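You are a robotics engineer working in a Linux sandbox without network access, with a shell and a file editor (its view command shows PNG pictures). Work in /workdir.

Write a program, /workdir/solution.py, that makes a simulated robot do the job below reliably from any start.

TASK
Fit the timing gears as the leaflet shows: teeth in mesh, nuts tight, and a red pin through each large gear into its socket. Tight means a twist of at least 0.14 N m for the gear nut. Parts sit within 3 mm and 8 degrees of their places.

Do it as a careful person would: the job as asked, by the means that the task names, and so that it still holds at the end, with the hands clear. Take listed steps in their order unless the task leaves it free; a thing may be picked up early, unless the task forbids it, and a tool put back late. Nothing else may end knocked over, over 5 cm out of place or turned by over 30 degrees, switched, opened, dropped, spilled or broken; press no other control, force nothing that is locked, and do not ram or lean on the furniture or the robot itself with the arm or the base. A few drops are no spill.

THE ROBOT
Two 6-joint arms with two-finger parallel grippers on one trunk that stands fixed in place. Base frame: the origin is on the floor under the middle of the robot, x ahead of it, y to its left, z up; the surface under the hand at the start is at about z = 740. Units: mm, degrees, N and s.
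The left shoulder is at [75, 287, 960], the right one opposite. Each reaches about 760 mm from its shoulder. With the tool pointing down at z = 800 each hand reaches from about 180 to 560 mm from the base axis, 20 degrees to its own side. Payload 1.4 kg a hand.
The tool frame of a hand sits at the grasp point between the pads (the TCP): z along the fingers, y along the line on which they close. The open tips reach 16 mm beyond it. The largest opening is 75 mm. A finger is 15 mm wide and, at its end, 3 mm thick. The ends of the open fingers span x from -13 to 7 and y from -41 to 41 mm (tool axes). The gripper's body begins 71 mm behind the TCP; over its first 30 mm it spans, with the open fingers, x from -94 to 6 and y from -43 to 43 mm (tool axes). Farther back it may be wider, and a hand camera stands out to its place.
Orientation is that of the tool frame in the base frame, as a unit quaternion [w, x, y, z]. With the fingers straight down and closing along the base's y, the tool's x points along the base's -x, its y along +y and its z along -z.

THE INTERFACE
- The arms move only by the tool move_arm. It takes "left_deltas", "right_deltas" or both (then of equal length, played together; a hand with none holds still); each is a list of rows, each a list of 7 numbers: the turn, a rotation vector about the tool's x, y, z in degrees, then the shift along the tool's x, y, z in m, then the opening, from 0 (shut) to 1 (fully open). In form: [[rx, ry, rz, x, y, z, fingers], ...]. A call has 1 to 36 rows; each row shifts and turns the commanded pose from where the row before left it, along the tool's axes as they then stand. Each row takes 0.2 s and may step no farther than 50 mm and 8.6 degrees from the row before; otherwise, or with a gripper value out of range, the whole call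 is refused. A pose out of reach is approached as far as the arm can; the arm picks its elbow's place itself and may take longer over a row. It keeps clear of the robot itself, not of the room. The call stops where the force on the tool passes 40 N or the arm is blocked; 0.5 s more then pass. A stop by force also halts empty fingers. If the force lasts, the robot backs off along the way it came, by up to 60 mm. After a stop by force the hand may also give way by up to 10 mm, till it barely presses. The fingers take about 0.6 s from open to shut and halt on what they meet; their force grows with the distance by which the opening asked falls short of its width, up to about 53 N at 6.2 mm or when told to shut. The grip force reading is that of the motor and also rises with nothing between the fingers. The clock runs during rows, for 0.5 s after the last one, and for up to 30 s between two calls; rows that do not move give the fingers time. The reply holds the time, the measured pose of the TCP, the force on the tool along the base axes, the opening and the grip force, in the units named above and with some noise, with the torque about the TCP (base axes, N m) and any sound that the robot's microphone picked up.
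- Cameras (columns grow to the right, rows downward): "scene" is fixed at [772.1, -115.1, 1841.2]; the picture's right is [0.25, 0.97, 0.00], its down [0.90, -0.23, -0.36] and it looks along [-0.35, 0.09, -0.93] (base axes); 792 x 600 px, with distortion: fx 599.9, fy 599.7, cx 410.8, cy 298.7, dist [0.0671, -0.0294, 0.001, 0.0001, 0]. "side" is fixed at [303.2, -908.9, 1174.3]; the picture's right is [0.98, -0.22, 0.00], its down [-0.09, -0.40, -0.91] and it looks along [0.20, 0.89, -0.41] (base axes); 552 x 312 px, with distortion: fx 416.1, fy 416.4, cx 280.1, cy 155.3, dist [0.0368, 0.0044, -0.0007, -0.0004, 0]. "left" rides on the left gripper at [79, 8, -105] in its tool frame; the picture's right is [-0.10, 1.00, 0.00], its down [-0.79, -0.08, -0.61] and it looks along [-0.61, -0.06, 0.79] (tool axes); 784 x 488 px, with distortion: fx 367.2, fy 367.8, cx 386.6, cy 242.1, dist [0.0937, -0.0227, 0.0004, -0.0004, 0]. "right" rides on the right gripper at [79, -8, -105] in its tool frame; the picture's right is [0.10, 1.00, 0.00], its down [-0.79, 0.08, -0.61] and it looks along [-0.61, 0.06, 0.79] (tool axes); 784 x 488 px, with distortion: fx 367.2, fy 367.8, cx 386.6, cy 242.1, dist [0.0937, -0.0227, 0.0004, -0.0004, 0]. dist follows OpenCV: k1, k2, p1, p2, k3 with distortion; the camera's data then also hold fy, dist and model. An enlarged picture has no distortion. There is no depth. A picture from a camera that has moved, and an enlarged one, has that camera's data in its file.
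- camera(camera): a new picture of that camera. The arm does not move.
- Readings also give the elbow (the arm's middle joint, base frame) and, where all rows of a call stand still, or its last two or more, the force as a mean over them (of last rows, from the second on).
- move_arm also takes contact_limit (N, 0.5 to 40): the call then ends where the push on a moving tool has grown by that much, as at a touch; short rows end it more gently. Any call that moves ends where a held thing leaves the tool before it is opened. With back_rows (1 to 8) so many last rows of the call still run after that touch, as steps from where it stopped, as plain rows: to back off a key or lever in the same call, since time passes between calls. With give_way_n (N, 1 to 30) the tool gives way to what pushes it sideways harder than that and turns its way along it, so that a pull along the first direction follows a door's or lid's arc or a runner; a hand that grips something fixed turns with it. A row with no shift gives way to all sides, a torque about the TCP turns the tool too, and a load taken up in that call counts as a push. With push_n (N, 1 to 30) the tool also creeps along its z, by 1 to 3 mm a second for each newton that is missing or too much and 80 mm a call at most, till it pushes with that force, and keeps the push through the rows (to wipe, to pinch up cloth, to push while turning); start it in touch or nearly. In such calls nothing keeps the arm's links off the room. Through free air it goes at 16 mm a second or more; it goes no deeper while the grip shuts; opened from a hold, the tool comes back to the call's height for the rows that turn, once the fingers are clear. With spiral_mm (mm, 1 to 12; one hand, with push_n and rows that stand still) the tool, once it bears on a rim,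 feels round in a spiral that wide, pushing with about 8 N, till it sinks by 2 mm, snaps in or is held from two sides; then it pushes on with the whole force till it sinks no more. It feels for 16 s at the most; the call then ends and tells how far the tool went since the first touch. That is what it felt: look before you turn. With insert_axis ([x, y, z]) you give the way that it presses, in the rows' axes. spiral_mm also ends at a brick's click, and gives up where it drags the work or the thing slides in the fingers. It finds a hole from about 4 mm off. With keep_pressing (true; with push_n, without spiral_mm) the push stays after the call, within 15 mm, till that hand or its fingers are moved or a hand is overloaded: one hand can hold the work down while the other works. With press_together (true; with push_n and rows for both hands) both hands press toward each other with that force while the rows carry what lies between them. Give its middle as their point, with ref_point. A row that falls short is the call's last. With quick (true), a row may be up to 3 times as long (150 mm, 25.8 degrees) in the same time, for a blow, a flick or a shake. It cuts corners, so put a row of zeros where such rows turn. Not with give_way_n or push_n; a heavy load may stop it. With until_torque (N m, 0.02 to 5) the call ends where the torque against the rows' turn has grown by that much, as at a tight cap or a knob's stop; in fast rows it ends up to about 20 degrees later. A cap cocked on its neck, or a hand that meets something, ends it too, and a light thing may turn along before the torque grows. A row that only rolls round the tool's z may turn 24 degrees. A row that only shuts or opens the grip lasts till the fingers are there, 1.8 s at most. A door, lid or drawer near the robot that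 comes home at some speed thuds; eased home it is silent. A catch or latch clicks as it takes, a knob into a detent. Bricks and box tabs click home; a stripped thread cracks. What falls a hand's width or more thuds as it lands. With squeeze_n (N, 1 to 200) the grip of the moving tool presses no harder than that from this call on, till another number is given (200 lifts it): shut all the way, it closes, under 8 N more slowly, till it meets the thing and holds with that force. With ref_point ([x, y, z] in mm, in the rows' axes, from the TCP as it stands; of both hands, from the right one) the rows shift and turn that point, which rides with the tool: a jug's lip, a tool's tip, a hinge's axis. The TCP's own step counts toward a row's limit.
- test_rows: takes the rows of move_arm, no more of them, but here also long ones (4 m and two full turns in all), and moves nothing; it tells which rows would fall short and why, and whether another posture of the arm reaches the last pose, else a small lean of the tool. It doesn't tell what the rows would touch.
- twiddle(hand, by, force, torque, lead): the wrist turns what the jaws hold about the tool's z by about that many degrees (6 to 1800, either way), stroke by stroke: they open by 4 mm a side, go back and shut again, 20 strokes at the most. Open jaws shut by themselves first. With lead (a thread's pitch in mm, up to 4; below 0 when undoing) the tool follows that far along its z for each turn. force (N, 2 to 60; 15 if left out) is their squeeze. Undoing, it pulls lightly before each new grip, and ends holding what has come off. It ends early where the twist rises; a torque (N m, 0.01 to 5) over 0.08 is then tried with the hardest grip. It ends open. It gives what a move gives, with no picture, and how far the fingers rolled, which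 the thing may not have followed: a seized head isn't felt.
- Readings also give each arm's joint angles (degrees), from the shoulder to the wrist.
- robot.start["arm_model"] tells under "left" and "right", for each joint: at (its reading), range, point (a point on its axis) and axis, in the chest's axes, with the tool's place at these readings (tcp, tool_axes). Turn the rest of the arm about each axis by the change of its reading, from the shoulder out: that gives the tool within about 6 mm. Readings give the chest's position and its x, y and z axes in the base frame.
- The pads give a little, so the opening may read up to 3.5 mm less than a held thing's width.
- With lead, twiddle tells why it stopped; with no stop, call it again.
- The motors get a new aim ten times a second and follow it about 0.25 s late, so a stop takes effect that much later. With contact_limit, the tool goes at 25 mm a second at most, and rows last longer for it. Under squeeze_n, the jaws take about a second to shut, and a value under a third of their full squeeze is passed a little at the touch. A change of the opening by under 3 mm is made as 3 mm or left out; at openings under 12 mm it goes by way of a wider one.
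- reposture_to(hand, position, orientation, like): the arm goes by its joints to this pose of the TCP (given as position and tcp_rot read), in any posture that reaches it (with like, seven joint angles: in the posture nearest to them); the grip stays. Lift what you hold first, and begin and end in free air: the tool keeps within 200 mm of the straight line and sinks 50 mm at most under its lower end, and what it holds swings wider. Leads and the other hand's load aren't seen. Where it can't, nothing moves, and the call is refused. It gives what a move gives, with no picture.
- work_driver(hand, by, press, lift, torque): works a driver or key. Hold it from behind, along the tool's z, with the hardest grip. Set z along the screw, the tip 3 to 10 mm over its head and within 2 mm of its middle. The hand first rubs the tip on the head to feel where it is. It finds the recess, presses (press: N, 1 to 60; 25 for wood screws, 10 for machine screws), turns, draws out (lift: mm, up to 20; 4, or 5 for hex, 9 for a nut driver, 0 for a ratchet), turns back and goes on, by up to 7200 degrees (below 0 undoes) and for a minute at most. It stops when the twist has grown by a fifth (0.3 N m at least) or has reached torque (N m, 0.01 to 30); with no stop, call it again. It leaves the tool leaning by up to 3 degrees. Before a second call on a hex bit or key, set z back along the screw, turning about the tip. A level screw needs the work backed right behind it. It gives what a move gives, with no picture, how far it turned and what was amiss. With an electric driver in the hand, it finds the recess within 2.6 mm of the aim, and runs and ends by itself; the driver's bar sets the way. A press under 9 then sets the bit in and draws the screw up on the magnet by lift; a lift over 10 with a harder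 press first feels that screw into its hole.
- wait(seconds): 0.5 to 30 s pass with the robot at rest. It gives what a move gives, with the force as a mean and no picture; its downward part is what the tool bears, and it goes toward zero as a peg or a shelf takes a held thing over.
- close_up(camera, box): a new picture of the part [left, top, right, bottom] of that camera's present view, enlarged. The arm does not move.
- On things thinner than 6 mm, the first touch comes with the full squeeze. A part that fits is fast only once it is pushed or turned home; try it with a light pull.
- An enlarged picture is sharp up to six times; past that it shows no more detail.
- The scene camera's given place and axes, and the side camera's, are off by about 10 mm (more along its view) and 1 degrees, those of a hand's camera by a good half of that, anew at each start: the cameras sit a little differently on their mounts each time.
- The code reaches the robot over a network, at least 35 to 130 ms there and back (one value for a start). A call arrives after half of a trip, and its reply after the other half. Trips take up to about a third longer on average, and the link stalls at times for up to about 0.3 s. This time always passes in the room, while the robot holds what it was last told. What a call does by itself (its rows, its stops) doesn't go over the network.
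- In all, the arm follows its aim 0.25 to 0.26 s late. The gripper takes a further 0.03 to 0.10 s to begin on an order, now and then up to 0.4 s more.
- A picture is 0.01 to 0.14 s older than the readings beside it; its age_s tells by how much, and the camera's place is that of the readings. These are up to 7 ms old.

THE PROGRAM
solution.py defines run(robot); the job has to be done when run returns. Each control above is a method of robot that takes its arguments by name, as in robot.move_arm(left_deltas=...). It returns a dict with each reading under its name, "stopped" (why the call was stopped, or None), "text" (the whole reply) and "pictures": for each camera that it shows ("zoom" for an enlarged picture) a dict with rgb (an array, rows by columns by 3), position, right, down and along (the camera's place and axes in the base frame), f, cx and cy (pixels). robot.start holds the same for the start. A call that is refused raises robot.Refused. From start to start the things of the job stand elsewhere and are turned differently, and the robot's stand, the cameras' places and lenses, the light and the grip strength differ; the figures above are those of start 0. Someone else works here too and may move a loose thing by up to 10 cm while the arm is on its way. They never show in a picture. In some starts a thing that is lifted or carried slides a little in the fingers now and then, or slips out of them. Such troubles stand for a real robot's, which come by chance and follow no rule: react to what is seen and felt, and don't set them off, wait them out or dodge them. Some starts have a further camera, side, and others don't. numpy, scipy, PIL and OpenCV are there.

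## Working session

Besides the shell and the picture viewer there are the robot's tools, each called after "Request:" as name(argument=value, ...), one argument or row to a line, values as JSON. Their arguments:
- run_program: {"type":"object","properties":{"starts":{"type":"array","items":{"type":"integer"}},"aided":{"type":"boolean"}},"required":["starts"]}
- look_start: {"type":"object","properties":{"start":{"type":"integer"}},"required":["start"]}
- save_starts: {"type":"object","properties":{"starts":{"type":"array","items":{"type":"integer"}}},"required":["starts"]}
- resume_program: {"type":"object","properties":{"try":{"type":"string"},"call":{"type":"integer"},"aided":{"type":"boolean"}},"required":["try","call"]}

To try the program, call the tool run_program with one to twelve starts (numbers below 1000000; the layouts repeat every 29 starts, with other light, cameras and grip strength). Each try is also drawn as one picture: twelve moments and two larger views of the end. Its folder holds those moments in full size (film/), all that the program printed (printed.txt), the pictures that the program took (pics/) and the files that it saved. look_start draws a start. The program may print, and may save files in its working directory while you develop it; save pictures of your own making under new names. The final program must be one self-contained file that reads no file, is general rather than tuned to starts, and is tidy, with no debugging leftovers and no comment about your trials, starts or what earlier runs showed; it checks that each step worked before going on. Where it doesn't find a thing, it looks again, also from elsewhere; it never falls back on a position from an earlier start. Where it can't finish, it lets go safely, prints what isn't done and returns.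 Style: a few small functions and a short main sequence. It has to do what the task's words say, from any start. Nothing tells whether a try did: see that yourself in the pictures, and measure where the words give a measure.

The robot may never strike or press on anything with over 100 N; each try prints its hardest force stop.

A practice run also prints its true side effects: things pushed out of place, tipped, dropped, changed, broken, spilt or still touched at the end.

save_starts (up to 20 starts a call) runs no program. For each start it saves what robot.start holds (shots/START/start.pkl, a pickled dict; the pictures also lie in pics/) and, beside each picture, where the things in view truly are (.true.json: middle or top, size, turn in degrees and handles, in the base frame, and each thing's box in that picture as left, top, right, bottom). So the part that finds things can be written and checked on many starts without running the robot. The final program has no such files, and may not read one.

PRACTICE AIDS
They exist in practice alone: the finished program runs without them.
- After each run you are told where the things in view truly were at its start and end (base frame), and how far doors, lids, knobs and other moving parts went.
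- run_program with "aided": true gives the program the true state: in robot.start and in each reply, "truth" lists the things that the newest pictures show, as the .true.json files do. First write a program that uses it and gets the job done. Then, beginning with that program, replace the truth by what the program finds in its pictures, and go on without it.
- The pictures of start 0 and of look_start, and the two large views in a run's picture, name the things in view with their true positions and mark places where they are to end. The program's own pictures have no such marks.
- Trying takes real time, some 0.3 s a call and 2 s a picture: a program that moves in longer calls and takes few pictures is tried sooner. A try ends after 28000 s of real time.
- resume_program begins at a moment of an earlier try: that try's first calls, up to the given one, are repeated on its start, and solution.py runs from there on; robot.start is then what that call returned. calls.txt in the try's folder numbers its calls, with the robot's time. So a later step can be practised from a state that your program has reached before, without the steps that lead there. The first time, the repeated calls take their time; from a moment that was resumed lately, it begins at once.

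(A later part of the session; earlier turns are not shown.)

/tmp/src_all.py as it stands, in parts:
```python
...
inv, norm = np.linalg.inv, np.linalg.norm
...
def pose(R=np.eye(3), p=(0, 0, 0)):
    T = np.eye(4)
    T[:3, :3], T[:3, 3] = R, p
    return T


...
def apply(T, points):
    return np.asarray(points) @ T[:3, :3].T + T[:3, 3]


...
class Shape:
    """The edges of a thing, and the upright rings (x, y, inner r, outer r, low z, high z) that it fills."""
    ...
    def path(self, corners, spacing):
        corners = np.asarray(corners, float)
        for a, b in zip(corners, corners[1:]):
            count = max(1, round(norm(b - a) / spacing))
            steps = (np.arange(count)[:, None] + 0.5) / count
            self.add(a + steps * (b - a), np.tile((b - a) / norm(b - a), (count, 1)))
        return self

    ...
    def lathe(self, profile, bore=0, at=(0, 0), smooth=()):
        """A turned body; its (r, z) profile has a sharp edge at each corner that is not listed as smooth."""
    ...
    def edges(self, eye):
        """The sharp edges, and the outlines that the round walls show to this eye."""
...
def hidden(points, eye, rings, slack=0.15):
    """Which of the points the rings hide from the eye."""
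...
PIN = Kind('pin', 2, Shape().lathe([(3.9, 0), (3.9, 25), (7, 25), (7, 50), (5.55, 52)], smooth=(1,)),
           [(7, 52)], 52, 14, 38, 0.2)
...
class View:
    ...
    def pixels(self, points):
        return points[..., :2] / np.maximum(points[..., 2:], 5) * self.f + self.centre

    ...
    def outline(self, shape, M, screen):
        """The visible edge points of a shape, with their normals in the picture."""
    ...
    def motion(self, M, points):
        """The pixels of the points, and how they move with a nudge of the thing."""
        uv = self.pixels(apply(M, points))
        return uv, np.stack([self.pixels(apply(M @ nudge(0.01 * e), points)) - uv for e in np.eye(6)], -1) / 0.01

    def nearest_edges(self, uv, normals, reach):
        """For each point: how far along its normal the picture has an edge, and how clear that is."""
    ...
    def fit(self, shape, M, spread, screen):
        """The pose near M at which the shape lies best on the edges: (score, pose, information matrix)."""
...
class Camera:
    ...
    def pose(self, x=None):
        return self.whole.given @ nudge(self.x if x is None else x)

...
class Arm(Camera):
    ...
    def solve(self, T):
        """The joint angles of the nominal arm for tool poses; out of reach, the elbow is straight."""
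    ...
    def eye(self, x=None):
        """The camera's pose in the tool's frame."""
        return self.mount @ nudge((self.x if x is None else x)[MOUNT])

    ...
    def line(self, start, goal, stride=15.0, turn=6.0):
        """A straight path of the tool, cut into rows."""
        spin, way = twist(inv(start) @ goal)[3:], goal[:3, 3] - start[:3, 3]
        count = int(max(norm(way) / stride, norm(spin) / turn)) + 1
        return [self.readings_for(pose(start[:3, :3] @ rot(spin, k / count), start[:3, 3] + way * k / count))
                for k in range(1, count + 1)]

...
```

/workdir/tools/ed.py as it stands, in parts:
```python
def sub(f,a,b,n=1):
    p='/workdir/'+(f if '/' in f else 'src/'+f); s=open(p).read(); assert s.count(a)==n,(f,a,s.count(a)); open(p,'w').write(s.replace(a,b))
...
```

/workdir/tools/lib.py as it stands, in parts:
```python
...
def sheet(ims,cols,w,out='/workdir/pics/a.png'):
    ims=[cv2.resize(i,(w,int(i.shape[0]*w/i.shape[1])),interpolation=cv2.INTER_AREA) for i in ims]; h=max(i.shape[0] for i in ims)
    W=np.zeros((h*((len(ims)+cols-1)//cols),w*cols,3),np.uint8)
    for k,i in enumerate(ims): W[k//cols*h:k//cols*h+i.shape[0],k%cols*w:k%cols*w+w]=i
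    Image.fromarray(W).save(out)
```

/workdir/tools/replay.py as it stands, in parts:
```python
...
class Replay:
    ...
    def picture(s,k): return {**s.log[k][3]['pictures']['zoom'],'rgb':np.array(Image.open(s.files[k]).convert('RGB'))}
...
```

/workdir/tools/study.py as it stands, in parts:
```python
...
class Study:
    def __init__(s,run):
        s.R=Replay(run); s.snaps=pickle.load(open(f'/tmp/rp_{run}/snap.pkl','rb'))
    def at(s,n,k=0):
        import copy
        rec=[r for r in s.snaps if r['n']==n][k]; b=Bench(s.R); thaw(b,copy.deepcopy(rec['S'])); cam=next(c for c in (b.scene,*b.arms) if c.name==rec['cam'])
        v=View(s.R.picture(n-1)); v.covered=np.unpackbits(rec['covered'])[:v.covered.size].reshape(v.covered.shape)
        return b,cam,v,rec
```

```bash
cd /workdir; cat src/j_steps.py; cat dev/wrap.py dev/skip.py dev/snap.py dev/res.py
```

```text
# ---------------------------------------------------------------- the steps

def search(bench):
    """Finds the case and the parts; what the scene camera doesn't show, the hands' cameras look for."""
    survey(bench)
    if bench.case is None:
        raise Trouble('the timing case is not to be found')
    for arm, spot in itertools.product(bench.arms, itertools.product((330, 500, 670), (0, 200, 400, 600))):
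        if not any(map(bench.missing, KINDS)):
            break
        point = np.array([spot[0], spot[1] * arm.side, 0])
        T = vantage(bench, arm, point, 0, 0, 200)
        if T is not None:
            travel(bench, arm, T, 75)
            find_parts(bench, TopView(arm, [point], 150))


def get_ready(bench):
    free_hands(bench)
    search(bench)
    for arm in bench.arms:
        calibrate(bench, arm)


def fit_on_stud(bench, kind, stud, yaws):
    """Pushes a gear or the bush down its stud, and returns (arm, seat)."""
    arm, goal = bring(bench, kind, bench.seats(STUDS[stud], BOSS, yaws))
    enter(bench, arm, goal, STUD_TIP, 1.5)
    enter(bench, arm, goal, SHOULDER, 1.0)
    drive_home(bench, arm, goal)
    return arm, goal[:3, 3]


def fit_bush(bench):
    arm, seat = fit_on_stud(bench, BUSH, 'idler', range(0, 360, 10))
    leave(bench, arm, 'bush', seat)


def timing_error(bench, stud):
    """By how much a large gear is turned past where its hole lies over its socket."""
    return wrap(yaw_of(inv(bench.case) @ bench.fitted[stud].T) - bearing(np.subtract(SOCKETS[stud], STUDS[stud])))


def meshing_yaws(bench, stud, mate):
    """The turns of a gear at which its teeth fit between those of a fitted one."""
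    way, gear = bearing(np.subtract(STUDS[stud], STUDS[mate])), bench.fitted[mate]
    phase = (way - yaw_of(inv(bench.case) @ gear.T)) / gear.kind.period
    return way + 180 + np.arange(0, 359, GEARS[stud].period) + (phase - 0.5) * GEARS[stud].period


def fit_gear(bench, stud):
    """Fits a gear in mesh; the large ones have their holes over their sockets at the same time."""
    mate = {'cam': None, 'idler': 'cam'}.get(stud, 'idler')
    yaws = meshing_yaws(bench, stud, mate) if mate else None
    if stud in SOCKETS:
        aim = bearing(np.subtract(SOCKETS[stud], STUDS[stud]))
        yaws = [min(yaws, key=lambda yaw: abs(wrap(yaw - aim - timing_error(bench, 'cam')))) if mate else aim]
    arm, seat = fit_on_stud(bench, GEARS[stud], stud, yaws)
    leave(bench, arm, stud, seat)
    see_gears(bench, arm)
    if stud == 'pump' and abs(timing_error(bench, 'pump') - timing_error(bench, 'cam')) > LARGE.period / 2:
        bench.loose.append(bench.fitted.pop('pump'))
        raise Trouble('the pump gear is out by a tooth')


def see_gears(bench, arm):
    """Notes how the fitted gears are turned."""
    T = vantage(bench, arm, bench.case[:3, 3] + 25 * Z, 0, 5, 120)
    if T is not None:
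        travel(bench, arm, T, 75)
    see_case(bench, arm, radius=150)
    for stud in ('cam', 'idler', 'pump'):
        if stud in bench.fitted:
            inspect(bench, arm, bench.fitted[stud], (0.3, 0.5, 0.3))


def fit_washer(bench, stud):
    """The fingertips reach below the washer, so it is let go just over the hub."""
    arm, goal = bring(bench, WASHER, bench.seats(STUDS[stud], SHOULDER + 5))
    enter(bench, arm, goal, STUD_TIP, 1.0)
    press(arm, [goal @ inv(arm.hold)])
    leave(bench, arm, f'{stud} washer', goal[:3, 3] - 5 * Z, 3.5)


def start_nut(bench, stud):
    arm, goal = bring(bench, NUT, bench.seats(STUDS[stud], THREAD_START))
    enter(bench, arm, goal, STUD_TIP, 0.8)
    press(arm, [goal @ upright(-Z) @ inv(arm.hold)], 3)
    leave(bench, arm, f'{stud} nut', goal[:3, 3], 2.5)


def arc(arm, nut, pitch, yaw, stride):
    """A path round the nut's axis to this yaw of the tool."""
    start = yaw + wrap(yaw_of(arm.tool()) - yaw + 1, 360) - 1
    middle = bearing(nut.T[:3, 3] - arm.root)
    start = middle + wrap(start - middle)
    yaws = np.linspace(start, yaw, int(abs(yaw - start) / stride) + 2)[1:]
    return [arm.readings_for(shift(nut.T[:3, 3]) @ grasp_pose(NUT.pinch, yaw, pitch)) for yaw in yaws]


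def stroke(arm, nut, pitch, first, last, stride, torque):
    """Grips the nut by its flats and turns it clockwise till the torque: (how far it turned, whether it resisted)."""
    start = first + 5 - (first + 5 - yaw_of(nut.T)) % NUT.period
    arm.follow(arc(arm, nut, pitch, start, 7.5))
    arm.grip(0)
    gripped, arm.load = abs(arm.width - NUT.width + 0.5) < 2.5, -2
    resisted = gripped and not arm.follow(arc(arm, nut, pitch, last - 5, stride), free=False, until_torque=torque)
    turned = (start - yaw_of(arm.tool()) + 30) % 360 - 30
    nut.T = shift(-turned / 360 * THREAD_PITCH * Z) @ nut.T @ upright((0, 0, 0), -turned)
    arm.load = 0
    arm.follow([arm.q], free=False)
    arm.grip(31)
    return turned, resisted


def tighten_nut(bench, stud):
    """Runs the nut down stroke by stroke; it is tight once it is seen on its seat and withstands a slow, hard pull."""
    nut, seated = bench.fitted[f'{stud} nut'], False
    arm, pitch, first, last = plan_strokes(bench, nut)
    hover(bench, arm, shift(nut.T[:3, 3]) @ grasp_pose(NUT.pinch, first, pitch), 31)
    see_fitted(bench, arm, nut)
    arm.go(shift(nut.T[:3, 3]) @ grasp_pose(NUT.pinch, first, pitch), 8)
    for count in range(2 + 3000 // round(first - last)):
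        turned, resisted = stroke(arm, nut, pitch, first, last, *((2.5, 0.5) if seated else (7.5, 0.3)))
        if count % 3 == 0 or resisted or turned < 30:
            nut.T = upright(bench.seats(STUDS[stud], see_fitted(bench, arm, nut)[2, 3])[0, :3, 3], yaw_of(nut.T))
        if seated and resisted and turned < 30:
            return rise(arm)
        seated = resisted and nut.T[2, 3] < NUT_SEAT + 1
    raise Trouble("the nut doesn't come tight")


def time_gears(bench, stud):
    """Turns the gears by a large one's hub till its hole lies over its socket."""
    gear = bench.fitted[stud]
    arm = min(bench.arms, key=lambda arm: norm(gear.T[:3, 3] - arm.root))
    for _ in range(4):
        see_gears(bench, arm)
        if abs(timing_error(bench, stud)) < 2:
            return
        goal = gear.T @ upright((0, 0, 0), -timing_error(bench, stud))
        cost, grasp, _, arm = best_move(bench, gear, goal[None])
        if cost == np.inf:
            break
        hover(bench, arm, gear.T @ grasp, LARGE.width + OPEN_TO_TAKE)
        grasp_part(bench, arm, gear, grasp)
        press(arm, [arm.tool() @ inv(grasp) @ inv(gear.T) @ goal @ grasp], 0)
        let_go(arm)
    raise Trouble(f"the {stud} gear's hole doesn't come over its socket")


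def fit_pin(bench, stud):
    """The pin is aimed at the gear's hole, and from there at the socket."""
    if 'cam pin' not in bench.fitted:
        time_gears(bench, stud)
    arm, goal = bring(bench, PIN, bench.seats(SOCKETS[stud], FLOOR))
    inspect(bench, arm, bench.fitted[stud], (0.3, 0.5, 0.3))
    hole = apply(bench.fitted[stud].T, PIN_CIRCLE * X)
    enter(bench, arm, shift((hole - goal[:3, 3]) * [1, 1, 0]) @ goal, BOSS + FACE, 0.8)
    if not any(sink(bench, arm, goal, SOCKET_TOP, radius) for radius in (2.5, 4, 6)):
        raise Trouble("the pin doesn't go into its socket")
    drive_home(bench, arm, goal)
    leave(bench, arm, f'{stud} pin', goal[:3, 3])


def attempt(bench, step, *arguments):
    """Does a step; where it goes wrong, clears the hands, looks at the bench again and tries anew."""
    for bench.setbacks in range(5):
        with suppress(Trouble):
            return step(bench, *arguments)
        free_hands(bench)
        search(bench)
    return step(bench, *arguments)


STEPS = [(get_ready,), (fit_bush,), *((fit_gear, stud) for stud in STUDS), *((fit_washer, stud) for stud in STUDS),
         *((step, stud) for stud in STUDS for step in (start_nut, tighten_nut)), *((fit_pin, stud) for stud in SOCKETS)]


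def run(robot):
    bench, steps = Bench(robot), list(STEPS)
    try:
        while steps:
            attempt(bench, *steps[0])
            del steps[0]
    except (Trouble, robot.Refused) as trouble:
        undone = [' '.join([step.__name__.replace('_', ' '), *arguments]) for step, *arguments in steps]
        print(f'Stopped because {trouble}. Not done: {", ".join(undone)}.')
    with suppress(Trouble, robot.Refused):
        free_hands(bench)


# ======================= DEV =======================
import pickle, time, os, traceback
np.set_printoptions(suppress=True, precision=2, linewidth=220)
LOG = []; DEV = dict(depth=0, n=0, t=0, bench=None, step=0, fits={})
class Rec:
    def __init__(s, robot): s.r = robot; s.start = robot.start; s.Refused = robot.Refused
    def __getattr__(s, name):
        if name.startswith('__') or name == 'r': raise AttributeError(name)
        f = getattr(s.r, name)
        def g(**k):
            t = time.time(); r = f(**k); DEV['n'] += 1; s.last = r; DEV['t'] = r.get('t', DEV['t'])
            LOG.append((name, '', k, {**r, 'pictures': {n: {a: b for a, b in p.items() if a != 'rgb'} for n, p in r.get('pictures', {}).items()}}, time.time() - t))
            if name != 'close_up':
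                tail = [l for l in r['text'].split('\n') if ':' not in l[:32] or 'sound' in l or 'stopped' in l]
                tail = [l for l in tail if l.strip() and 'joints allow' not in l]
                if tail: say('!!', ' / '.join(tail)[:260])
            return r
        return g
def say(*a):
    with open('log.txt', 'a') as f: print('[%d t%.0f]' % (DEV['n'], DEV['t']), ' ' * DEV['depth'], *a, file=f)
def brief(a):
    if isinstance(a, Part): return a.kind.name + '@' + brief(a.T)
    if isinstance(a, (Camera, Kind)): return a.name
    if isinstance(a, np.ndarray) and a.shape == (4, 4): return '(%.1f %.1f %.1f y%.1f t%.1f)' % (*a[:3, 3], wrap(yaw_of(a)), tilt_of(a))
    if isinstance(a, (float, np.floating)): return '%.2f' % a
    if isinstance(a, tuple): return '(' + ' '.join(map(brief, a)) + ')'
    if isinstance(a, (str, int, bool, np.bool_)): return str(a)
    return ''
def rel(T): return brief(inv(DEV['bench'].case) @ T)
def traced(name, after=None, before=False):
    f = globals()[name]
    def g(*a, **k):
        if before: say('>', name, *map(brief, a)); DEV['depth'] += 1
        try: r = f(*a, **k)
        except Trouble as e:
            if not hasattr(e, 'told'): e.told = 1; say('TROUBLE in', name, e)
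            raise
        finally: DEV['depth'] -= before
        if after: say(name, after(r, *a))
        return r
    g.__name__ = name; globals()[name] = g
def axis(arm, goal):
    H = arm.held(); return 'off %s z %.1f tilt %s yaw %.1f' % ((H - goal)[:2, 3], H[2, 3], np.degrees(H[:2, 2]), wrap(yaw_of(H) - yaw_of(goal)))
traced('inspect', lambda r, b, c, p, s, *g: '%s %s %.2f%s' % (c.name, brief(p), r, ' case:' + rel(p.T) if gap(p.middle(), b.tray()) < 0 else ''))
traced('plan_move', lambda r, b, p, g: '%s pick %s goal %s tool %s direct %s' % (r[0].name, brief(p.T @ r[1]), brief(r[2]), brief(r[2] @ r[1]), r[3]))
traced('plan_strokes', lambda r, *a: brief(tuple(r)))
traced('height_seen', lambda r, b, arm, goal: axis(arm, goal))
traced('press', lambda r, arm, poses, force=None: '%s n%d at %s F %s' % (force, len(poses), rel(arm.held()), arm.robot.last[arm.name + '_wrist_force']))
traced('grasp_part', lambda r, b, arm, p, g: 'width %.1f off %s' % (arm.width, twist(inv(p.T @ g) @ arm.tool())))
traced('stroke', lambda r, arm, nut, *a: '%s %s z %.1f tip %s' % (brief(r), a[3:], nut.T[2, 3], apply(arm.tool(), 16 * Z) - nut.T[:3, 3]))
traced('survey', lambda r, b: 'missing %s clutter %d places %d shades %s' % ([(k.name, b.missing(k)) for k in KINDS if b.missing(k)], len(b.clutter), (b.places[:, 2] > 40).sum(), [round(p.shade, 2) for p in b.parts() if p.kind is LARGE]), True)
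traced('see_gears', lambda r, b, a: 'timing %s' % [round(timing_error(b, s), 1) for s in SOCKETS if s in b.fitted])
traced('calibrate', lambda r, b, a: '%s base %s zero %s mount %s' % (a.name, a.x[BASE], a.x[ZERO], a.x[MOUNT]), True)
for _n in 'enter drive_home leave set_down free_hands sits bring search time_gears'.split(): traced(_n, None, True)
for _n in 'swing check_grip see_held'.split(): traced(_n)
_locate = Camera.locate
def _locate_told(cam, view, shape, guesses, sigma, rings=(), held=False):
    before = cam.tool() if isinstance(cam, Arm) else cam.pose(); DEV['best'] = None
    s, T = _locate(cam, view, shape, guesses, sigma, rings, held)
    after = cam.tool() if isinstance(cam, Arm) else cam.pose()
    if shape is CASE: say('case %s %.2f innov %s' % (cam.name, s, (after - before)[:3, 3]))
    elif held: say('held %.2f moved %s' % (s, np.r_[apply(T, shape.points.mean(0)) - apply(guesses[0], shape.points.mean(0)), twist(T @ inv(guesses[0]))[3:]]))
    elif s < GOOD_FIT: say('poor fit %.2f' % s, brief(guesses[0]))
    _, out, screen = DEV['best']; n = DEV['n']; DEV['fits'][n] = DEV['fits'].get(n, 0) + 1
    if os.path.basename(os.path.dirname(os.getcwd())) == 'runs' or os.environ.get('OV'):
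        os.makedirs('ov', exist_ok=True)
        im = ((view.rgb / 255.) ** 0.7 * 255).astype(np.uint8); im[view.covered > 0, 2] //= 2
        P, nr = view.outline(shape, out[1], screen)
        if len(P):
            uv = view.pixels(apply(out[1], P)); g, c = view.nearest_edges(uv, nr, 2)
            for u, ok in zip(uv, (abs(g) < 0.9) & (c > 0.5)): cv2.circle(im, tuple(int(a) for a in np.round(u * 16)), 18, (0, 255, 0) if ok else (255, 0, 255), -1, cv2.LINE_AA, 4)
        cv2.putText(im, '%d %.2f' % (n, out[0]), (5, 25), 0, 0.8, (255, 255, 0), 2); cv2.imwrite('ov/%04d_%d.jpg' % (n, DEV['fits'][n]), im[..., ::-1], [1, 80])
    return s, T
Camera.locate = _locate_told
_fit = View.fit
def _fit_kept(view, shape, M, spread, screen):
    out = _fit(view, shape, M, spread, screen)
    if DEV.get('best') is None or out[0] > DEV['best'][0]: DEV['best'] = out[0], out, screen
    return out
View.fit = _fit_kept
def freeze(b):
    parts = b.parts(); ix = lambda p: None if p is None else parts.index(p)
    return dict(n=DEV['n'], step=DEV['step'], start=DEV['start'], parts=[(p.kind.name, {k: v for k, v in p.__dict__.items() if k != 'kind'}) for p in parts], loose=[ix(p) for p in b.loose], fitted={k: ix(p) for k, p in b.fitted.items()},
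                cams=[{k: ix(v) if k == 'part' else v for k, v in c.__dict__.items() if k not in ('robot', 'whole')} for c in (b.scene, *b.arms)], rest={k: v for k, v in b.__dict__.items() if k not in ('scene', 'arms', 'loose', 'fitted')})
def thaw(b, S):
    parts = [Part(next(k for k in KINDS if k.name == n), None) for n, d in S['parts']]
    for p, (n, d) in zip(parts, S['parts']): p.__dict__.update(d)
    b.loose = [parts[k] for k in S['loose']]; b.fitted = {k: parts[v] for k, v in S['fitted'].items()}; b.__dict__.update(S['rest'])
    for c, d in zip((b.scene, *b.arms), S['cams']): c.__dict__.update({k: parts[v] if k == 'part' and v is not None else v for k, v in d.items()})
_attempt = attempt
def attempt(bench, step, *a):
    S = freeze(bench); S['start'] = None
    pickle.dump(S, open('state_%02d.pkl' % DEV['step'], 'wb')); say('=====', DEV['step'], step.__name__, *a, 'real %.0f cpu %.0f' % (time.time() - DEV['t0'], time.process_time())); DEV['step'] += 1
    if step.__name__ in SKIP: return SKIP[step.__name__](bench, *a)
    def counted(*x):
        try: return step(*x)
        except Trouble as e: print('T%d[%d] %s' % (DEV['step'] - 1, DEV['n'], e)); say('FAILED', e); raise
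    return _attempt(bench, counted, *a)
SKIP = {}; RESUME = None; LAST = 99
_run, _Bench = run, Bench
def run(robot):
    global STEPS, Bench
    robot = Rec(robot); DEV['t0'] = time.time(); S = None
    if RESUME:
        folder, k = RESUME; S = pickle.load(open('/workdir/runs/%s/state_%02d.pkl' % (folder, k), 'rb')); robot.start = pickle.load(open('/workdir/runs/%s/start.pkl' % folder, 'rb')); DEV['n'], DEV['step'] = S['n'], k
    DEV['start'] = None; pickle.dump(robot.start, open('start.pkl', 'wb'))
    STEPS = STEPS[DEV['step']:LAST]
    def Bench(r):
        DEV['bench'] = b = _Bench(r)
        if S: thaw(b, S)
        return b
    try: _run(robot); say('END'); print('end', DEV['step'], 'calls', DEV['n'], 'real %.0f' % (time.time() - DEV['t0']))
    except Exception: say(traceback.format_exc()); print(traceback.format_exc()[-500:])
    finally: pickle.dump((robot.start, LOG), open('log.pkl', 'wb'))
SKIP['tighten_nut'] = lambda *a: None
# keeps everything that each locate call had, for later study
SNAP=[]
_loc2=Camera.locate
def _snap(cam,view,shape,guesses,sigma,rings=(),held=False):
    b=DEV['bench']; S=freeze(b) if b is not None and b.case is not None else None
    import copy
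    name='case' if shape is CASE else next((k.name for k in KINDS if k.shape is shape),'other')
    rec=copy.deepcopy(dict(n=DEV['n'],cam=cam.name,S=S,name=name,guesses=guesses,sigma=sigma,rings=rings,held=held,covered=np.packbits(view.covered)))
    out=_loc2(cam,view,shape,guesses,sigma,rings,held); rec['out']=out; SNAP.append(rec)
    return out
Camera.locate=_snap
_run2=run
def run(robot):
    try: _run2(robot)
    finally: pickle.dump(SNAP,open('snap.pkl','wb'))
RESUME=('020_start0',6)
```

```bash
cd /workdir; cat tools/rp.py tools/study.py tools/replay.py tools/ed.py tools/lib.py tools/mos.py; ls runs | tail -8; ls /tmp/rp_* -d; tail -75 runs/022_start0/log.txt
```

```text
# replay a run's replies through the present source, as far as the calls agree
import sys,os,glob,shutil
sys.path.insert(0,'/workdir/tools')
from replay import *
run=sys.argv[1]; extra=sys.argv[2:]
src=''.join(open(f).read() for f in sorted(glob.glob('/workdir/src/*.py')))+''.join(open('/workdir/dev/'+f).read() for f in ['wrap.py']+extra)
d='/tmp/rp_'+run; shutil.rmtree(d,ignore_errors=True); os.makedirs(d); open(d+'/s.py','w').write(src); os.environ['OV']='1'
G={'__name__':'sol'}; exec(compile(src,d+'/s.py','exec'),G); os.chdir(d); R=Replay(run)
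try: G['run'](R)
except End as e: print('END',e)
from lib import *
from replay import Replay
exec(open('/workdir/dev/wrap.py').read().split('def freeze')[1].join(['def freeze','']).split('_attempt = attempt')[0])
class Study:
    def __init__(s,run):
        s.R=Replay(run); s.snaps=pickle.load(open(f'/tmp/rp_{run}/snap.pkl','rb'))
    def at(s,n,k=0):
        import copy
        rec=[r for r in s.snaps if r['n']==n][k]; b=Bench(s.R); thaw(b,copy.deepcopy(rec['S'])); cam=next(c for c in (b.scene,*b.arms) if c.name==rec['cam'])
        v=View(s.R.picture(n-1)); v.covered=np.unpackbits(rec['covered'])[:v.covered.size].reshape(v.covered.shape)
        return b,cam,v,rec
import sys,glob,pickle,os,copy,io,contextlib
import numpy as np
from PIL import Image
class End(BaseException): pass
class Replay:
    class Refused(Exception): pass
    def __init__(s,run):
        s.start,s.log=pickle.load(open(f'/workdir/runs/{run}/log.pkl','rb')); s.k=0
        n=sum(l[0]=='close_up' for l in s.log); files=sorted(glob.glob(f'/workdir/runs/{run}/pics/*_zoom.png'),key=lambda f:int(os.path.basename(f).split('_')[0]))[-n:] if n else []
        s.files=dict(zip([k for k,l in enumerate(s.log) if l[0]=='close_up'],files))
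    def picture(s,k): return {**s.log[k][3]['pictures']['zoom'],'rgb':np.array(Image.open(s.files[k]).convert('RGB'))}
    def __getattr__(s,name):
        def g(**kw):
            if s.k>=len(s.log) or s.log[s.k][0]!=name: raise End(s.k)
            r=dict(s.log[s.k][3])
            if name=='close_up': r['pictures']={'zoom':s.picture(s.k)}
            s.k+=1; return r
        return g
def replay(run,src=None,patch=None,quiet=True):
    G={'__name__':'sol'}; f=src or f'/workdir/runs/{run}/solution.py'; exec(compile(open(f).read(),f,'exec'),G)
    os.makedirs('/tmp/rp',exist_ok=True); os.chdir('/tmp/rp'); R=Replay(run); G['dump']=lambda r:None
    if patch: patch(G,R)
    with contextlib.redirect_stdout(io.StringIO() if quiet else sys.stdout):
        try: G['run'](R)
        except End as e: print('END',e,file=sys.stderr)
        except Exception as e:
            if not quiet: raise
            print('EXC',repr(e),file=sys.stderr)
    return G,R
def fits(run):
    out=[]
    def patch(G,R):
        f=G['View'].fit
        def g(view,shape,M,spread,screen=None):
            r=f(view,shape,M,spread,screen); name=next((k for k,v in G['KINDS'].items() if v.shape is shape),'other')
            keep=None
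            out.append(dict(run=run,k=R.k-1,name=name,score=r[0],M=r[1],M0=M,spread=spread,covered=np.packbits(view.covered),screen=screen is not None)); return r
        G['View'].fit=g
    replay(run,patch=patch); pickle.dump(out,open(f'/workdir/runs/{run}/fits.pkl','wb')); return out
if __name__=='__main__':
    for r in sys.argv[1:]: print(r,len(fits(r)))
def sub(f,a,b,n=1):
    p='/workdir/'+(f if '/' in f else 'src/'+f); s=open(p).read(); assert s.count(a)==n,(f,a,s.count(a)); open(p,'w').write(s.replace(a,b))
def block(f,first,last,new):
    """replaces from the text first up to (not including) the text last"""
    p='/workdir/'+(f if '/' in f else 'src/'+f); s=open(p).read(); i=s.index(first); j=s.index(last,i+1) if last else len(s); open(p,'w').write(s[:i]+new+s[j:])
import sys,glob,pickle,json,os,time
from PIL import Image
sys.path[:0]=['/workdir/tools']
from mos import mosaic
from lay import truth
def source(upto='z'):
    return ''.join(open(f).read() for f in sorted(glob.glob('/workdir/src/*.py')) if os.path.basename(f)[0]<=upto)
open('/tmp/src_all.py','w').write(source(os.environ.get('UPTO','z')))
exec(compile(open('/tmp/src_all.py').read(),'/tmp/src_all.py','exec'))
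np.set_printoptions(suppress=True,linewidth=200,precision=2)
def load(run): return pickle.load(open(f'/workdir/runs/{run}/log.pkl','rb'))
def undist(p):
    K=np.array([[p['f'],0,p['cx']],[0,p['fy'],p['cy']],[0,0,1]]); K2=K.copy(); K2[1,1]=p['f']
    return {**p,'rgb':cv2.undistort(p['rgb'],K,np.array(p['dist']),None,K2)}
def draw(view,uv,col=(0,255,0),k=2,im=None,gam=0.7):
    if im is None: im=cv2.resize(((view.rgb/255.)**gam*255).astype(np.uint8),None,fx=k,fy=k,interpolation=cv2.INTER_CUBIC)
    for u in uv: cv2.circle(im,tuple(int(round(a)) for a in ((u+0.5)*k-0.5)*16),16,col,-1,cv2.LINE_AA,4)
    return im
def overlay(view,shape,M,**k):
    P,n=view.outline(shape,M); return draw(view,view.pixels(apply(M,P)),**k)
def sheet(ims,cols,w,out='/workdir/pics/a.png'):
    ims=[cv2.resize(i,(w,int(i.shape[0]*w/i.shape[1])),interpolation=cv2.INTER_AREA) for i in ims]; h=max(i.shape[0] for i in ims)
    W=np.zeros((h*((len(ims)+cols-1)//cols),w*cols,3),np.uint8)
    for k,i in enumerate(ims): W[k//cols*h:k//cols*h+i.shape[0],k%cols*w:k%cols*w+w]=i
    Image.fromarray(W).save(out)
import sys
from PIL import Image, ImageDraw
def mosaic(files,out,cols=3,w=600):
    ims=[Image.open(f).convert('RGB') for f in files]
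    ims=[i.resize((w,int(i.height*w/i.width)),Image.LANCZOS) for i in ims]
    h=max(i.height for i in ims)
    rows=(len(ims)+cols-1)//cols
    W=Image.new('RGB',(w*cols,h*rows))
    for k,(i,f) in enumerate(zip(ims,files)):
        ImageDraw.Draw(i).text((3,3),'/'.join(f.split('/')[-2:]),fill=(255,255,0))
        W.paste(i,((k%cols)*w,(k//cols)*h))
    W.save(out)
if __name__=='__main__':
    mosaic(sys.argv[4:],sys.argv[1],int(sys.argv[2]),int(sys.argv[3]))
017_start0
018_start0
019_start0
020_start0
020_start2
020_start5
021_start0
022_start0
/tmp/rp_018_start0
/tmp/rp_020_start0
/tmp/rp_020_start5
[923 t1491]   held 0.69 moved [ 0.07  0.01 -0.09  0.02 -0.06 -0.01]
[923 t1491]   held 0.69 moved [ 0.09  0.01 -0.12  0.02 -0.06 -0.01]
[924 t1491]   case left 0.89 innov [-0.43  0.33 -0.36]
[925 t1491]  inspect left large gear@(520.8 103.1 17.3 y66.8 t0.3) 0.86 case:(26.6 72.2 17.3 y66.4 t0.3)
[925 t1491]  > enter  left (531.5 127.9 8.1 y90.4 t0.0) 28.60 0.80
[927 t1494]   held 0.65 moved [-0.01 -0.01 -0.03 -0.11  0.05  0.04]
[927 t1494]   held 0.65 moved [-0.04 -0.02  0.02 -0.18  0.16  0.07]
[928 t1494]   case left 0.87 innov [-0.22 -0.52 -0.27]
[928 t1494]   height_seen off [ 2.52 -1.06] z 33.0 tilt [-0.13  0.02] yaw -0.2
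[931 t1498]   press None n1 at (40.1 96.4 28.8 y89.7 t0.6) F [1.7, 0.0, 5.1]
[932 t1498]   held 0.78 moved [-0.56 -0.06  1.19 -0.14  3.36  0.05]
[933 t1498]   case left 0.92 innov [ 0.25 -0.12  0.41]
[933 t1498]   height_seen off [ 2.42 -1.63] z 27.9 tilt [2.01 2.19] yaw -0.4
[934 t1505]   press None n27 at (41.2 95.6 28.7 y89.5 t1.2) F [-0.7, 0.2, 0.7]
[935 t1505]   held 0.79 moved [-0.22 -0.05  0.4   0.11  0.36 -0.05]
[936 t1505]   case left 0.90 innov [-0.35 -0.69 -0.08]
[936 t1505]   height_seen off [ 3.97 -1.99] z 27.8 tilt [-0.94  0.5 ] yaw -0.6
[938 t1506]   held 0.73 moved [-0.05 -0.01  0.11 -0.07  0.05  0.03]
[939 t1506]   case left 0.85 innov [ 0.13 -0.04  0.13]
[939 t1506]   height_seen off [-0.51 -0.5 ] z 31.7 tilt [ 0.09 -0.2 ] yaw -0.6
[940 t1508]   press None n1 at (37.4 97.1 21.2 y89.6 t0.2) F [-0.5, 0.4, -0.2]
[941 t1510]  press None n1 at (37.7 96.6 10.5 y89.5 t0.2) F [0.3, 0.9, 1.0]
[941 t1510]  > drive_home  left (531.0 127.5 8.1 y90.4 t0.0)
[942 t1511]   press 1.5 n1 at (37.5 96.8 7.8 y89.6 t0.3) F [-0.8, 0.3, 2.3]
[943 t1511]   held 0.88 moved [-0.16 -0.04  0.11  0.09 -0.17 -0.04]
[944 t1511]   case left 0.85 innov [-0.27  0.28 -0.16]
[944 t1511]   height_seen off [0.6 0.7] z 7.1 tilt [-0.17 -0.33] yaw -0.4
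[944 t1511]  > leave  left cam pin 
[947 t1515]   > sits  left pin@(531.6 128.2 7.1 y90.0 t0.4)  1.50
[948 t1515]    case left 0.87 innov [ 0.08 -0.    0.13]
[949 t1515]    inspect left pin@(531.2 127.4 7.4 y90.0 t0.3) 0.90 case:(37.1 96.4 7.4 y89.6 t0.3)
[949 t1515]  ===== 19 fit_pin pump real 2229 cpu 25
[949 t1515]  > bring  pin 
[949 t1515]   plan_move right pick (706.4 -417.0 53.0 y-8.5 t136.0) goal (529.5 -66.6 8.1 y80.4 t0.0) tool (527.9 -76.1 61.2 y80.4 t136.0) direct True
[952 t1528]   inspect right pin@(718.3 -423.4 -0.1 y-8.5 t0.0) 0.82
[952 t1528]   plan_move right pick (708.0 -421.8 52.4 y-8.5 t132.0) goal (529.5 -66.6 8.1 y80.4 t0.0) tool (527.8 -76.9 60.6 y80.4 t132.0) direct True
[954 t1529]   inspect right pin@(718.1 -423.0 -0.1 y-8.5 t0.1) 0.79
[956 t1530]   inspect right pin@(717.4 -422.0 -0.1 y-8.5 t0.1) 0.79
[961 t1536]   grasp_part width 12.5 off [-1.18 -1.07 -0.79  0.26  0.1   0.05]
[963 t1538]   held 0.63 moved [ 0.46  0.22  1.92 -0.12 -0.31  0.13]
[963 t1538]   held 0.63 moved [ 0.39  0.26  2.05 -0.1  -0.2   0.11]
[965 t1543]   held 0.65 moved [ 0.27 -0.04 -0.48  0.01 -0.29 -0.01]
[965 t1543]   held 0.67 moved [ 0.33 -0.06 -0.57 -0.   -0.41  0.  ]
[966 t1543]   case right 0.77 innov [0.52 0.24 0.75]
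[967 t1543]  inspect right large gear@(521.6 -41.0 17.7 y-70.6 t0.1) 0.88 case:(26.3 -72.0 17.7 y-71.0 t0.1)
[967 t1543]  > enter  right (530.5 -66.5 8.1 y80.4 t0.0) 28.60 0.80
[969 t1545]   held 0.38 moved [ 0.14 -0.12  1.6  -0.15  0.44  0.16]
[969 t1545]   held 0.53 moved [ 1.61 -0.58 -1.04  0.89  5.92 -1.07]
[970 t1545]   case right 0.64 innov [-0.27  0.07 -0.1 ]
[970 t1545]   height_seen off [-1.37 -5.62] z 31.3 tilt [0.52 6.28] yaw 0.1
[973 t1550]   press None n1 at (34.6 -97.0 26.5 y79.9 t0.4) F [1.5, -1.8, 3.0]
[974 t1550]   held 0.64 moved [ 0.33  0.19 -0.43 -0.68  0.19  0.91]
[974 t1550]   held 0.77 moved [-1.23  0.53  1.71 -0.51  0.05  0.69]
[975 t1550]   case right 0.63 innov [ 0.44 -0.53  0.57]
[975 t1550]   height_seen off [-0.66  2.21] z 27.0 tilt [ 1.54 -0.28] yaw -0.5
[976 t1556]   press None n27 at (35.1 -97.9 19.7 y79.9 t0.3) F [-0.3, -0.3, 0.8]
[977 t1558]  press None n1 at (34.9 -98.1 12.5 y79.8 t0.3) F [-0.9, -0.3, 2.3]
[978 t1558]  held 0.77 moved [-0.05  0.08  0.02  0.19 -0.07 -0.26]
[979 t1558]  case right 0.60 innov [-0.03  0.34 -0.05]
[979 t1558]  height_seen off [0.74 0.21] z 13.1 tilt [0.03 0.32] yaw -0.2
[979 t1558]  > drive_home  right (529.5 -66.6 8.1 y80.4 t0.0)
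[980 t1560]   press 1.5 n1 at (35.1 -98.0 11.2 y79.8 t0.1) F [-3.3, -1.8, 4.1]
[981 t1560]   held 0.81 moved [-0.02  0.09  0.04  0.15 -0.03 -0.21]
[982 t1560]   case right 0.62 innov [-0.08  0.24  0.63]
[982 t1560]   height_seen off [0.57 0.25] z 12.3 tilt [-0.01 -0.08] yaw -0.2
[983 t1563]   press 2 n4 at (35.5 -98.1 8.2 y79.9 t0.1) F [-3.3, -1.1, 3.6]
[984 t1563]   held 0.83 moved [ 0.15  0.04 -0.34 -0.07  0.    0.09]
[985 t1563]   case right 0.55 innov [-0.84  0.34  0.18]
[985 t1563]   height_seen off [ 0.2  -0.03] z 9.2 tilt [ 0.37 -0.15] yaw -0.2
[985 t1563]  > leave  right pump pin 
[988 t1567]   > sits  right pin@(529.7 -66.7 9.2 y80.2 t0.4)  1.50
[989 t1567]    case right 0.69 innov [ 0.34 -0.26 -0.12]
[990 t1567]    inspect right pin@(529.2 -66.1 7.6 y80.2 t0.5) 0.85 case:(33.8 -97.1 7.6 y79.8 t0.5)
[990 t1567]  > free_hands 
[991 t1574]  END
```

```bash
cd /workdir; cat > dev/res.py <<'E'
RESUME=('020_start0',6)
E
time python3 tools/rp.py 022_start0 res.py snap.py | tail -3
cat > /tmp/p1.py <<'E'
import sys; sys.path.insert(0,'/workdir/tools')
from study import *
S=Study('022_start0')
print([(r['n'],r['cam'],r['held'],round(r['out'][0],2)) for r in S.snaps if r['name']=='pin'])
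ims=[]
for n in (923,932,943,963,969,974):
    b,cam,v,rec=S.at(n); T=rec['out'][1]; M=inv(cam.eye())@T
    uv=v.pixels(apply(M,PIN.shape.points)); c=uv.mean(0); 
    im=((v.rgb/255.)**0.7*255).astype(np.uint8); x0=int(max(c[0]-130,0)); ims.append(im[:,x0:x0+260])
sheet(ims,6,300)
E
python3 /tmp/p1.py
```

```text
end 20 calls 991 real 25
[(912, 'left', False, np.float64(0.8)), (914, 'left', False, np.float64(0.78)), (916, 'left', False, np.float64(0.78)), (921, 'left', True, np.float64(0.69)), (921, 'left', True, np.float64(0.7)), (923, 'left', True, np.float64(0.69)), (923, 'left', True, np.float64(0.69)), (927, 'left', True, np.float64(0.65)), (927, 'left', True, np.float64(0.65)), (932, 'left', True, np.float64(0.78)), (935, 'left', True, np.float64(0.79)), (938, 'left', True, np.float64(0.73)), (943, 'left', True, np.float64(0.88)), (949, 'left', False, np.float64(0.9)), (952, 'right', False, np.float64(0.82)), (954, 'right', False, np.float64(0.79)), (956, 'right', False, np.float64(0.79)), (963, 'right', True, np.float64(0.63)), (963, 'right', True, np.float64(0.63)), (965, 'right', True, np.float64(0.65)), (965, 'right', True, np.float64(0.67)), (969, 'right', True, np.float64(0.38)), (969, 'right', True, np.float64(0.53)), (974, 'right', True, np.float64(0.64)), (974, 'right', True, np.float64(0.77)), (978, 'right', True, np.float64(0.77)), (981, 'right', True, np.float64(0.81)), (984, 'right', True, np.float64(0.83)), (990, 'right', False, np.float64(0.85))]
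real	0m26.569s
user	0m26.651s
sys	0m1.491s
Traceback (most recent call last):
  File "/tmp/p1.py", line 7, in <module>
    b,cam,v,rec=S.at(n); T=rec['out'][1]; M=inv(cam.eye())@T
                ~~~~^^^
  File "/workdir/tools/study.py", line 10, in at
    v=View(s.R.picture(n-1)); v.covered=np.unpackbits(rec['covered'])[:v.covered.size].reshape(v.covered.shape)
           ~~~~~~~~~~~^^^^^
  File "/workdir/tools/replay.py", line 11, in picture
    def picture(s,k): return {**s.log[k][3]['pictures']['zoom'],'rgb':np.array(Image.open(s.files[k]).convert('RGB'))}
                                ~~~~~^^^
IndexError: list index out of range
```

View /workdir/pics/a.png

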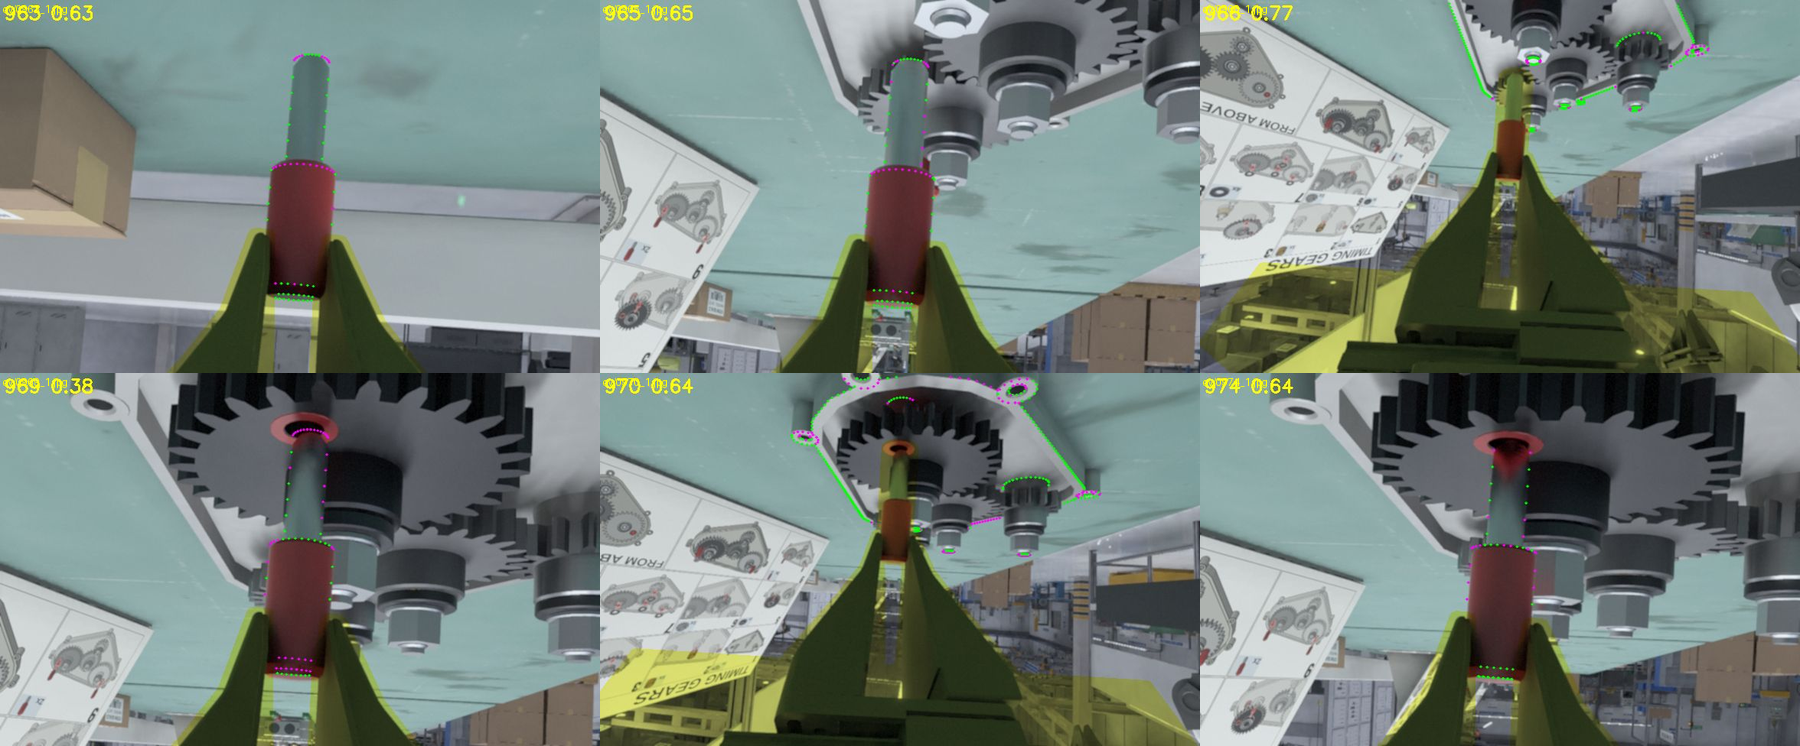

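```bash
cd /workdir; python3 - <<'E'
import sys; sys.path.insert(0,'tools')
from ed import *
sub('tools/study.py',"s.R=Replay(run); s.snaps","s.R=Replay(run); s.off=off; s.snaps")
sub('tools/study.py',"def __init__(s,run):","def __init__(s,run,off=0):")
sub('tools/study.py',"picture(n-1)","picture(n-1-s.off)")
E
cat > /tmp/p1.py <<'E'
import sys; sys.path.insert(0,'/workdir/tools')
from study import *
S=Study('022_start0'); S.off=991-len(S.R.log)
# rectify: sample the picture on the plane through the pin's axis that faces the eye
ims=[]
for n in (916,921,923,963,965,956):
    b,cam,v,rec=S.at(n); T=rec['out'][1]; M=inv(cam.eye() if rec['held'] else cam.pose())@T
    eye=inv(M)[:3,3]; u=np.cross(Z,eye); u/=norm(u); k=14
    r,z=np.meshgrid(np.arange(-10,10,1/k),np.arange(58,-8,-1/k))
    uv=v.pixels(apply(M,r[...,None]*u+z[...,None]*Z)).astype(np.float32)
    im=cv2.remap(((v.rgb/255.)**0.7*255).astype(np.uint8),uv,None,cv2.INTER_CUBIC)
    for zz in (0,25,50,52): cv2.line(im,(0,int((58-zz)*k)),(25,int((58-zz)*k)),(255,255,0))
    print(n,'elev',np.degrees(np.arctan2(eye[2]-np.array([0,25,50]),norm(eye[:2]))))
    ims.append(im)
sheet(ims,6,280)
E
python3 /tmp/p1.py
```

```text
916 elev [49.37 43.78 36.91]
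921 elev [47.29 40.85 32.87]
923 elev [47.83 41.44 33.47]
963 elev [25.32 16.48  6.77]
965 elev [25.51 16.67  6.93]
956 elev [33.19 25.32 16.29]
```

View /workdir/pics/a.png

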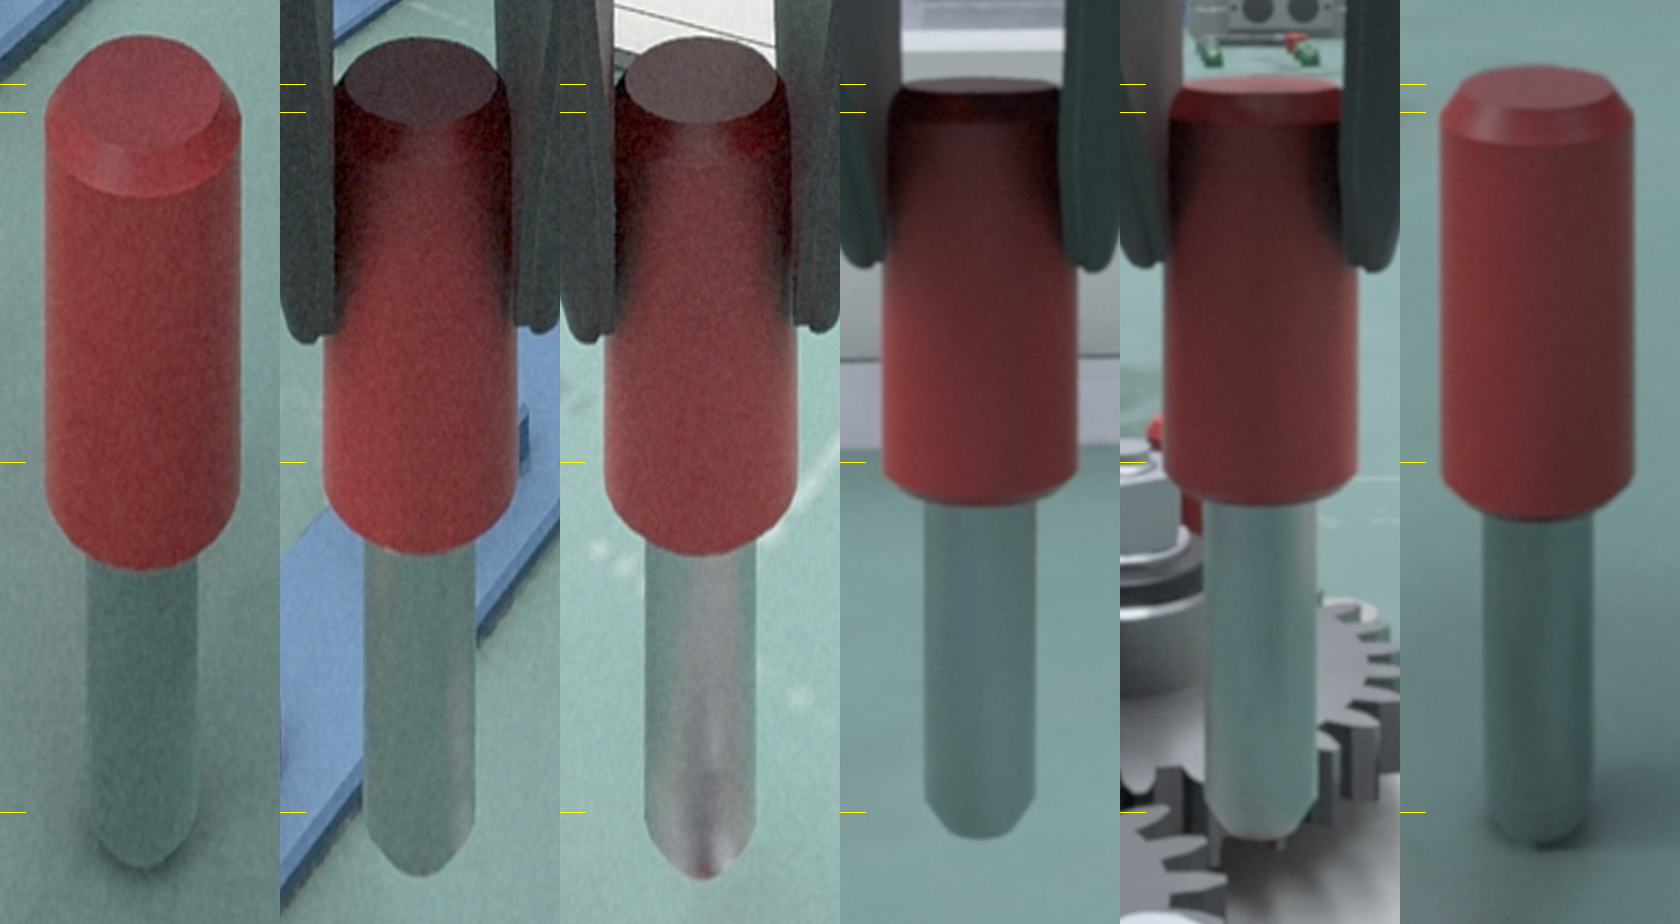

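```bash
cd /workdir; cat > /tmp/p2.py <<'E'
import sys; sys.path.insert(0,'/workdir/tools')
from study import *
from scipy.optimize import minimize
S=Study('022_start0'); S.off=991-len(S.R.log)
D=[]
for n in (912,914,916,921,923,927,952,954,956,963,965,974,978,984,949,990):
    b,cam,v,rec=S.at(n); T=rec['out'][1]; M=inv(cam.eye() if rec['held'] else cam.pose())@T
    W=cam.pose()@M; rings=np.reshape(rec['rings'],(-1,6)); eye=cam.pose()[:3,3]
    D.append([n,v,M,(lambda P,W=W,rings=rings,eye=eye: hidden(apply(W,P),eye,rings))])
def mk(p): 
    rt,zt,rs,zh,rh,zc,rc=p
    return Shape().lathe([(rt,0),(rs,zt),(rs,zh),(rh,zh),(rh,zc),(rc,52)],smooth=(2,))
p=np.array([2.8,1.7,4,24.8,7,50,5.5])
sp=np.diag(np.square([.5,.5,.5,.7,.7,.01]))
for it in range(5):
    sh=mk(p); A=[];B=[]; sc=[]
    for d in D:
        n,v,M,scr=d; s,M2,_=v.fit(sh,M,sp,scr); d[2]=M2; sc.append(s)
        eye=inv(M2)[:3,3]; P,Tn=sh.edges(eye); P2,nr=v.outline(sh,M2,scr)
        idx=[np.argmin(norm(P-q,axis=1)) for q in P2]
        uv,mv=v.motion(M2,P2); g,c=v.nearest_edges(uv,nr,3)
        J=[]
        for e in np.eye(7):
            Q=mk(p+1e-3*e).edges(eye)[0]
            J.append(((v.pixels(apply(M2,Q[idx]))-uv)*nr).sum(1)/1e-3 if len(Q)==len(P) else 0*g)
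        J=np.array(J).T; K=(mv*nr[...,None]).sum(1); w=np.sqrt(c/(1+(g/1.0)**2))
        K=K*w[:,None]; J=J*w[:,None]; g=g*w
        H=np.eye(len(g))-K@inv(K.T@K+np.diag([.01]*5+[100]))@K.T
        A.append(J.T@H@J); B.append(J.T@H@g)
    print(p,np.round(sc,2),np.mean(sc))
    p=p+np.linalg.solve(sum(A)+np.eye(7),sum(B))
E
python3 /tmp/p2.py
```

```text
[ 2.8  1.7  4.  24.8  7.  50.   5.5] [0.84 0.83 0.81 0.52 0.55 0.51 0.72 0.7  0.7  0.7  0.63 0.69 0.71 0.76 0.88 0.75] 0.7070196623820871
[ 2.68  1.72  3.93 24.87  6.91 49.93  5.45] [0.83 0.84 0.82 0.59 0.55 0.56 0.72 0.7  0.68 0.77 0.68 0.67 0.81 0.83 0.88 0.81] 0.7340953368434471
[ 2.66  1.7   3.91 24.9   6.88 49.94  5.43] [0.83 0.83 0.84 0.82 0.83 0.56 0.72 0.7  0.69 0.78 0.69 0.67 0.81 0.86 0.89 0.83] 0.7705122852491777
[ 2.66  1.68  3.9  24.9   6.87 49.94  5.41] [0.83 0.83 0.84 0.81 0.86 0.56 0.72 0.71 0.71 0.75 0.7  0.67 0.81 0.86 0.89 0.83] 0.7737571145406195
[ 2.64  1.66  3.9  24.91  6.86 49.94  5.41] [0.83 0.83 0.84 0.81 0.85 0.76 0.72 0.71 0.72 0.79 0.71 0.65 0.82 0.86 0.89 0.83] 0.7891046148350798
```

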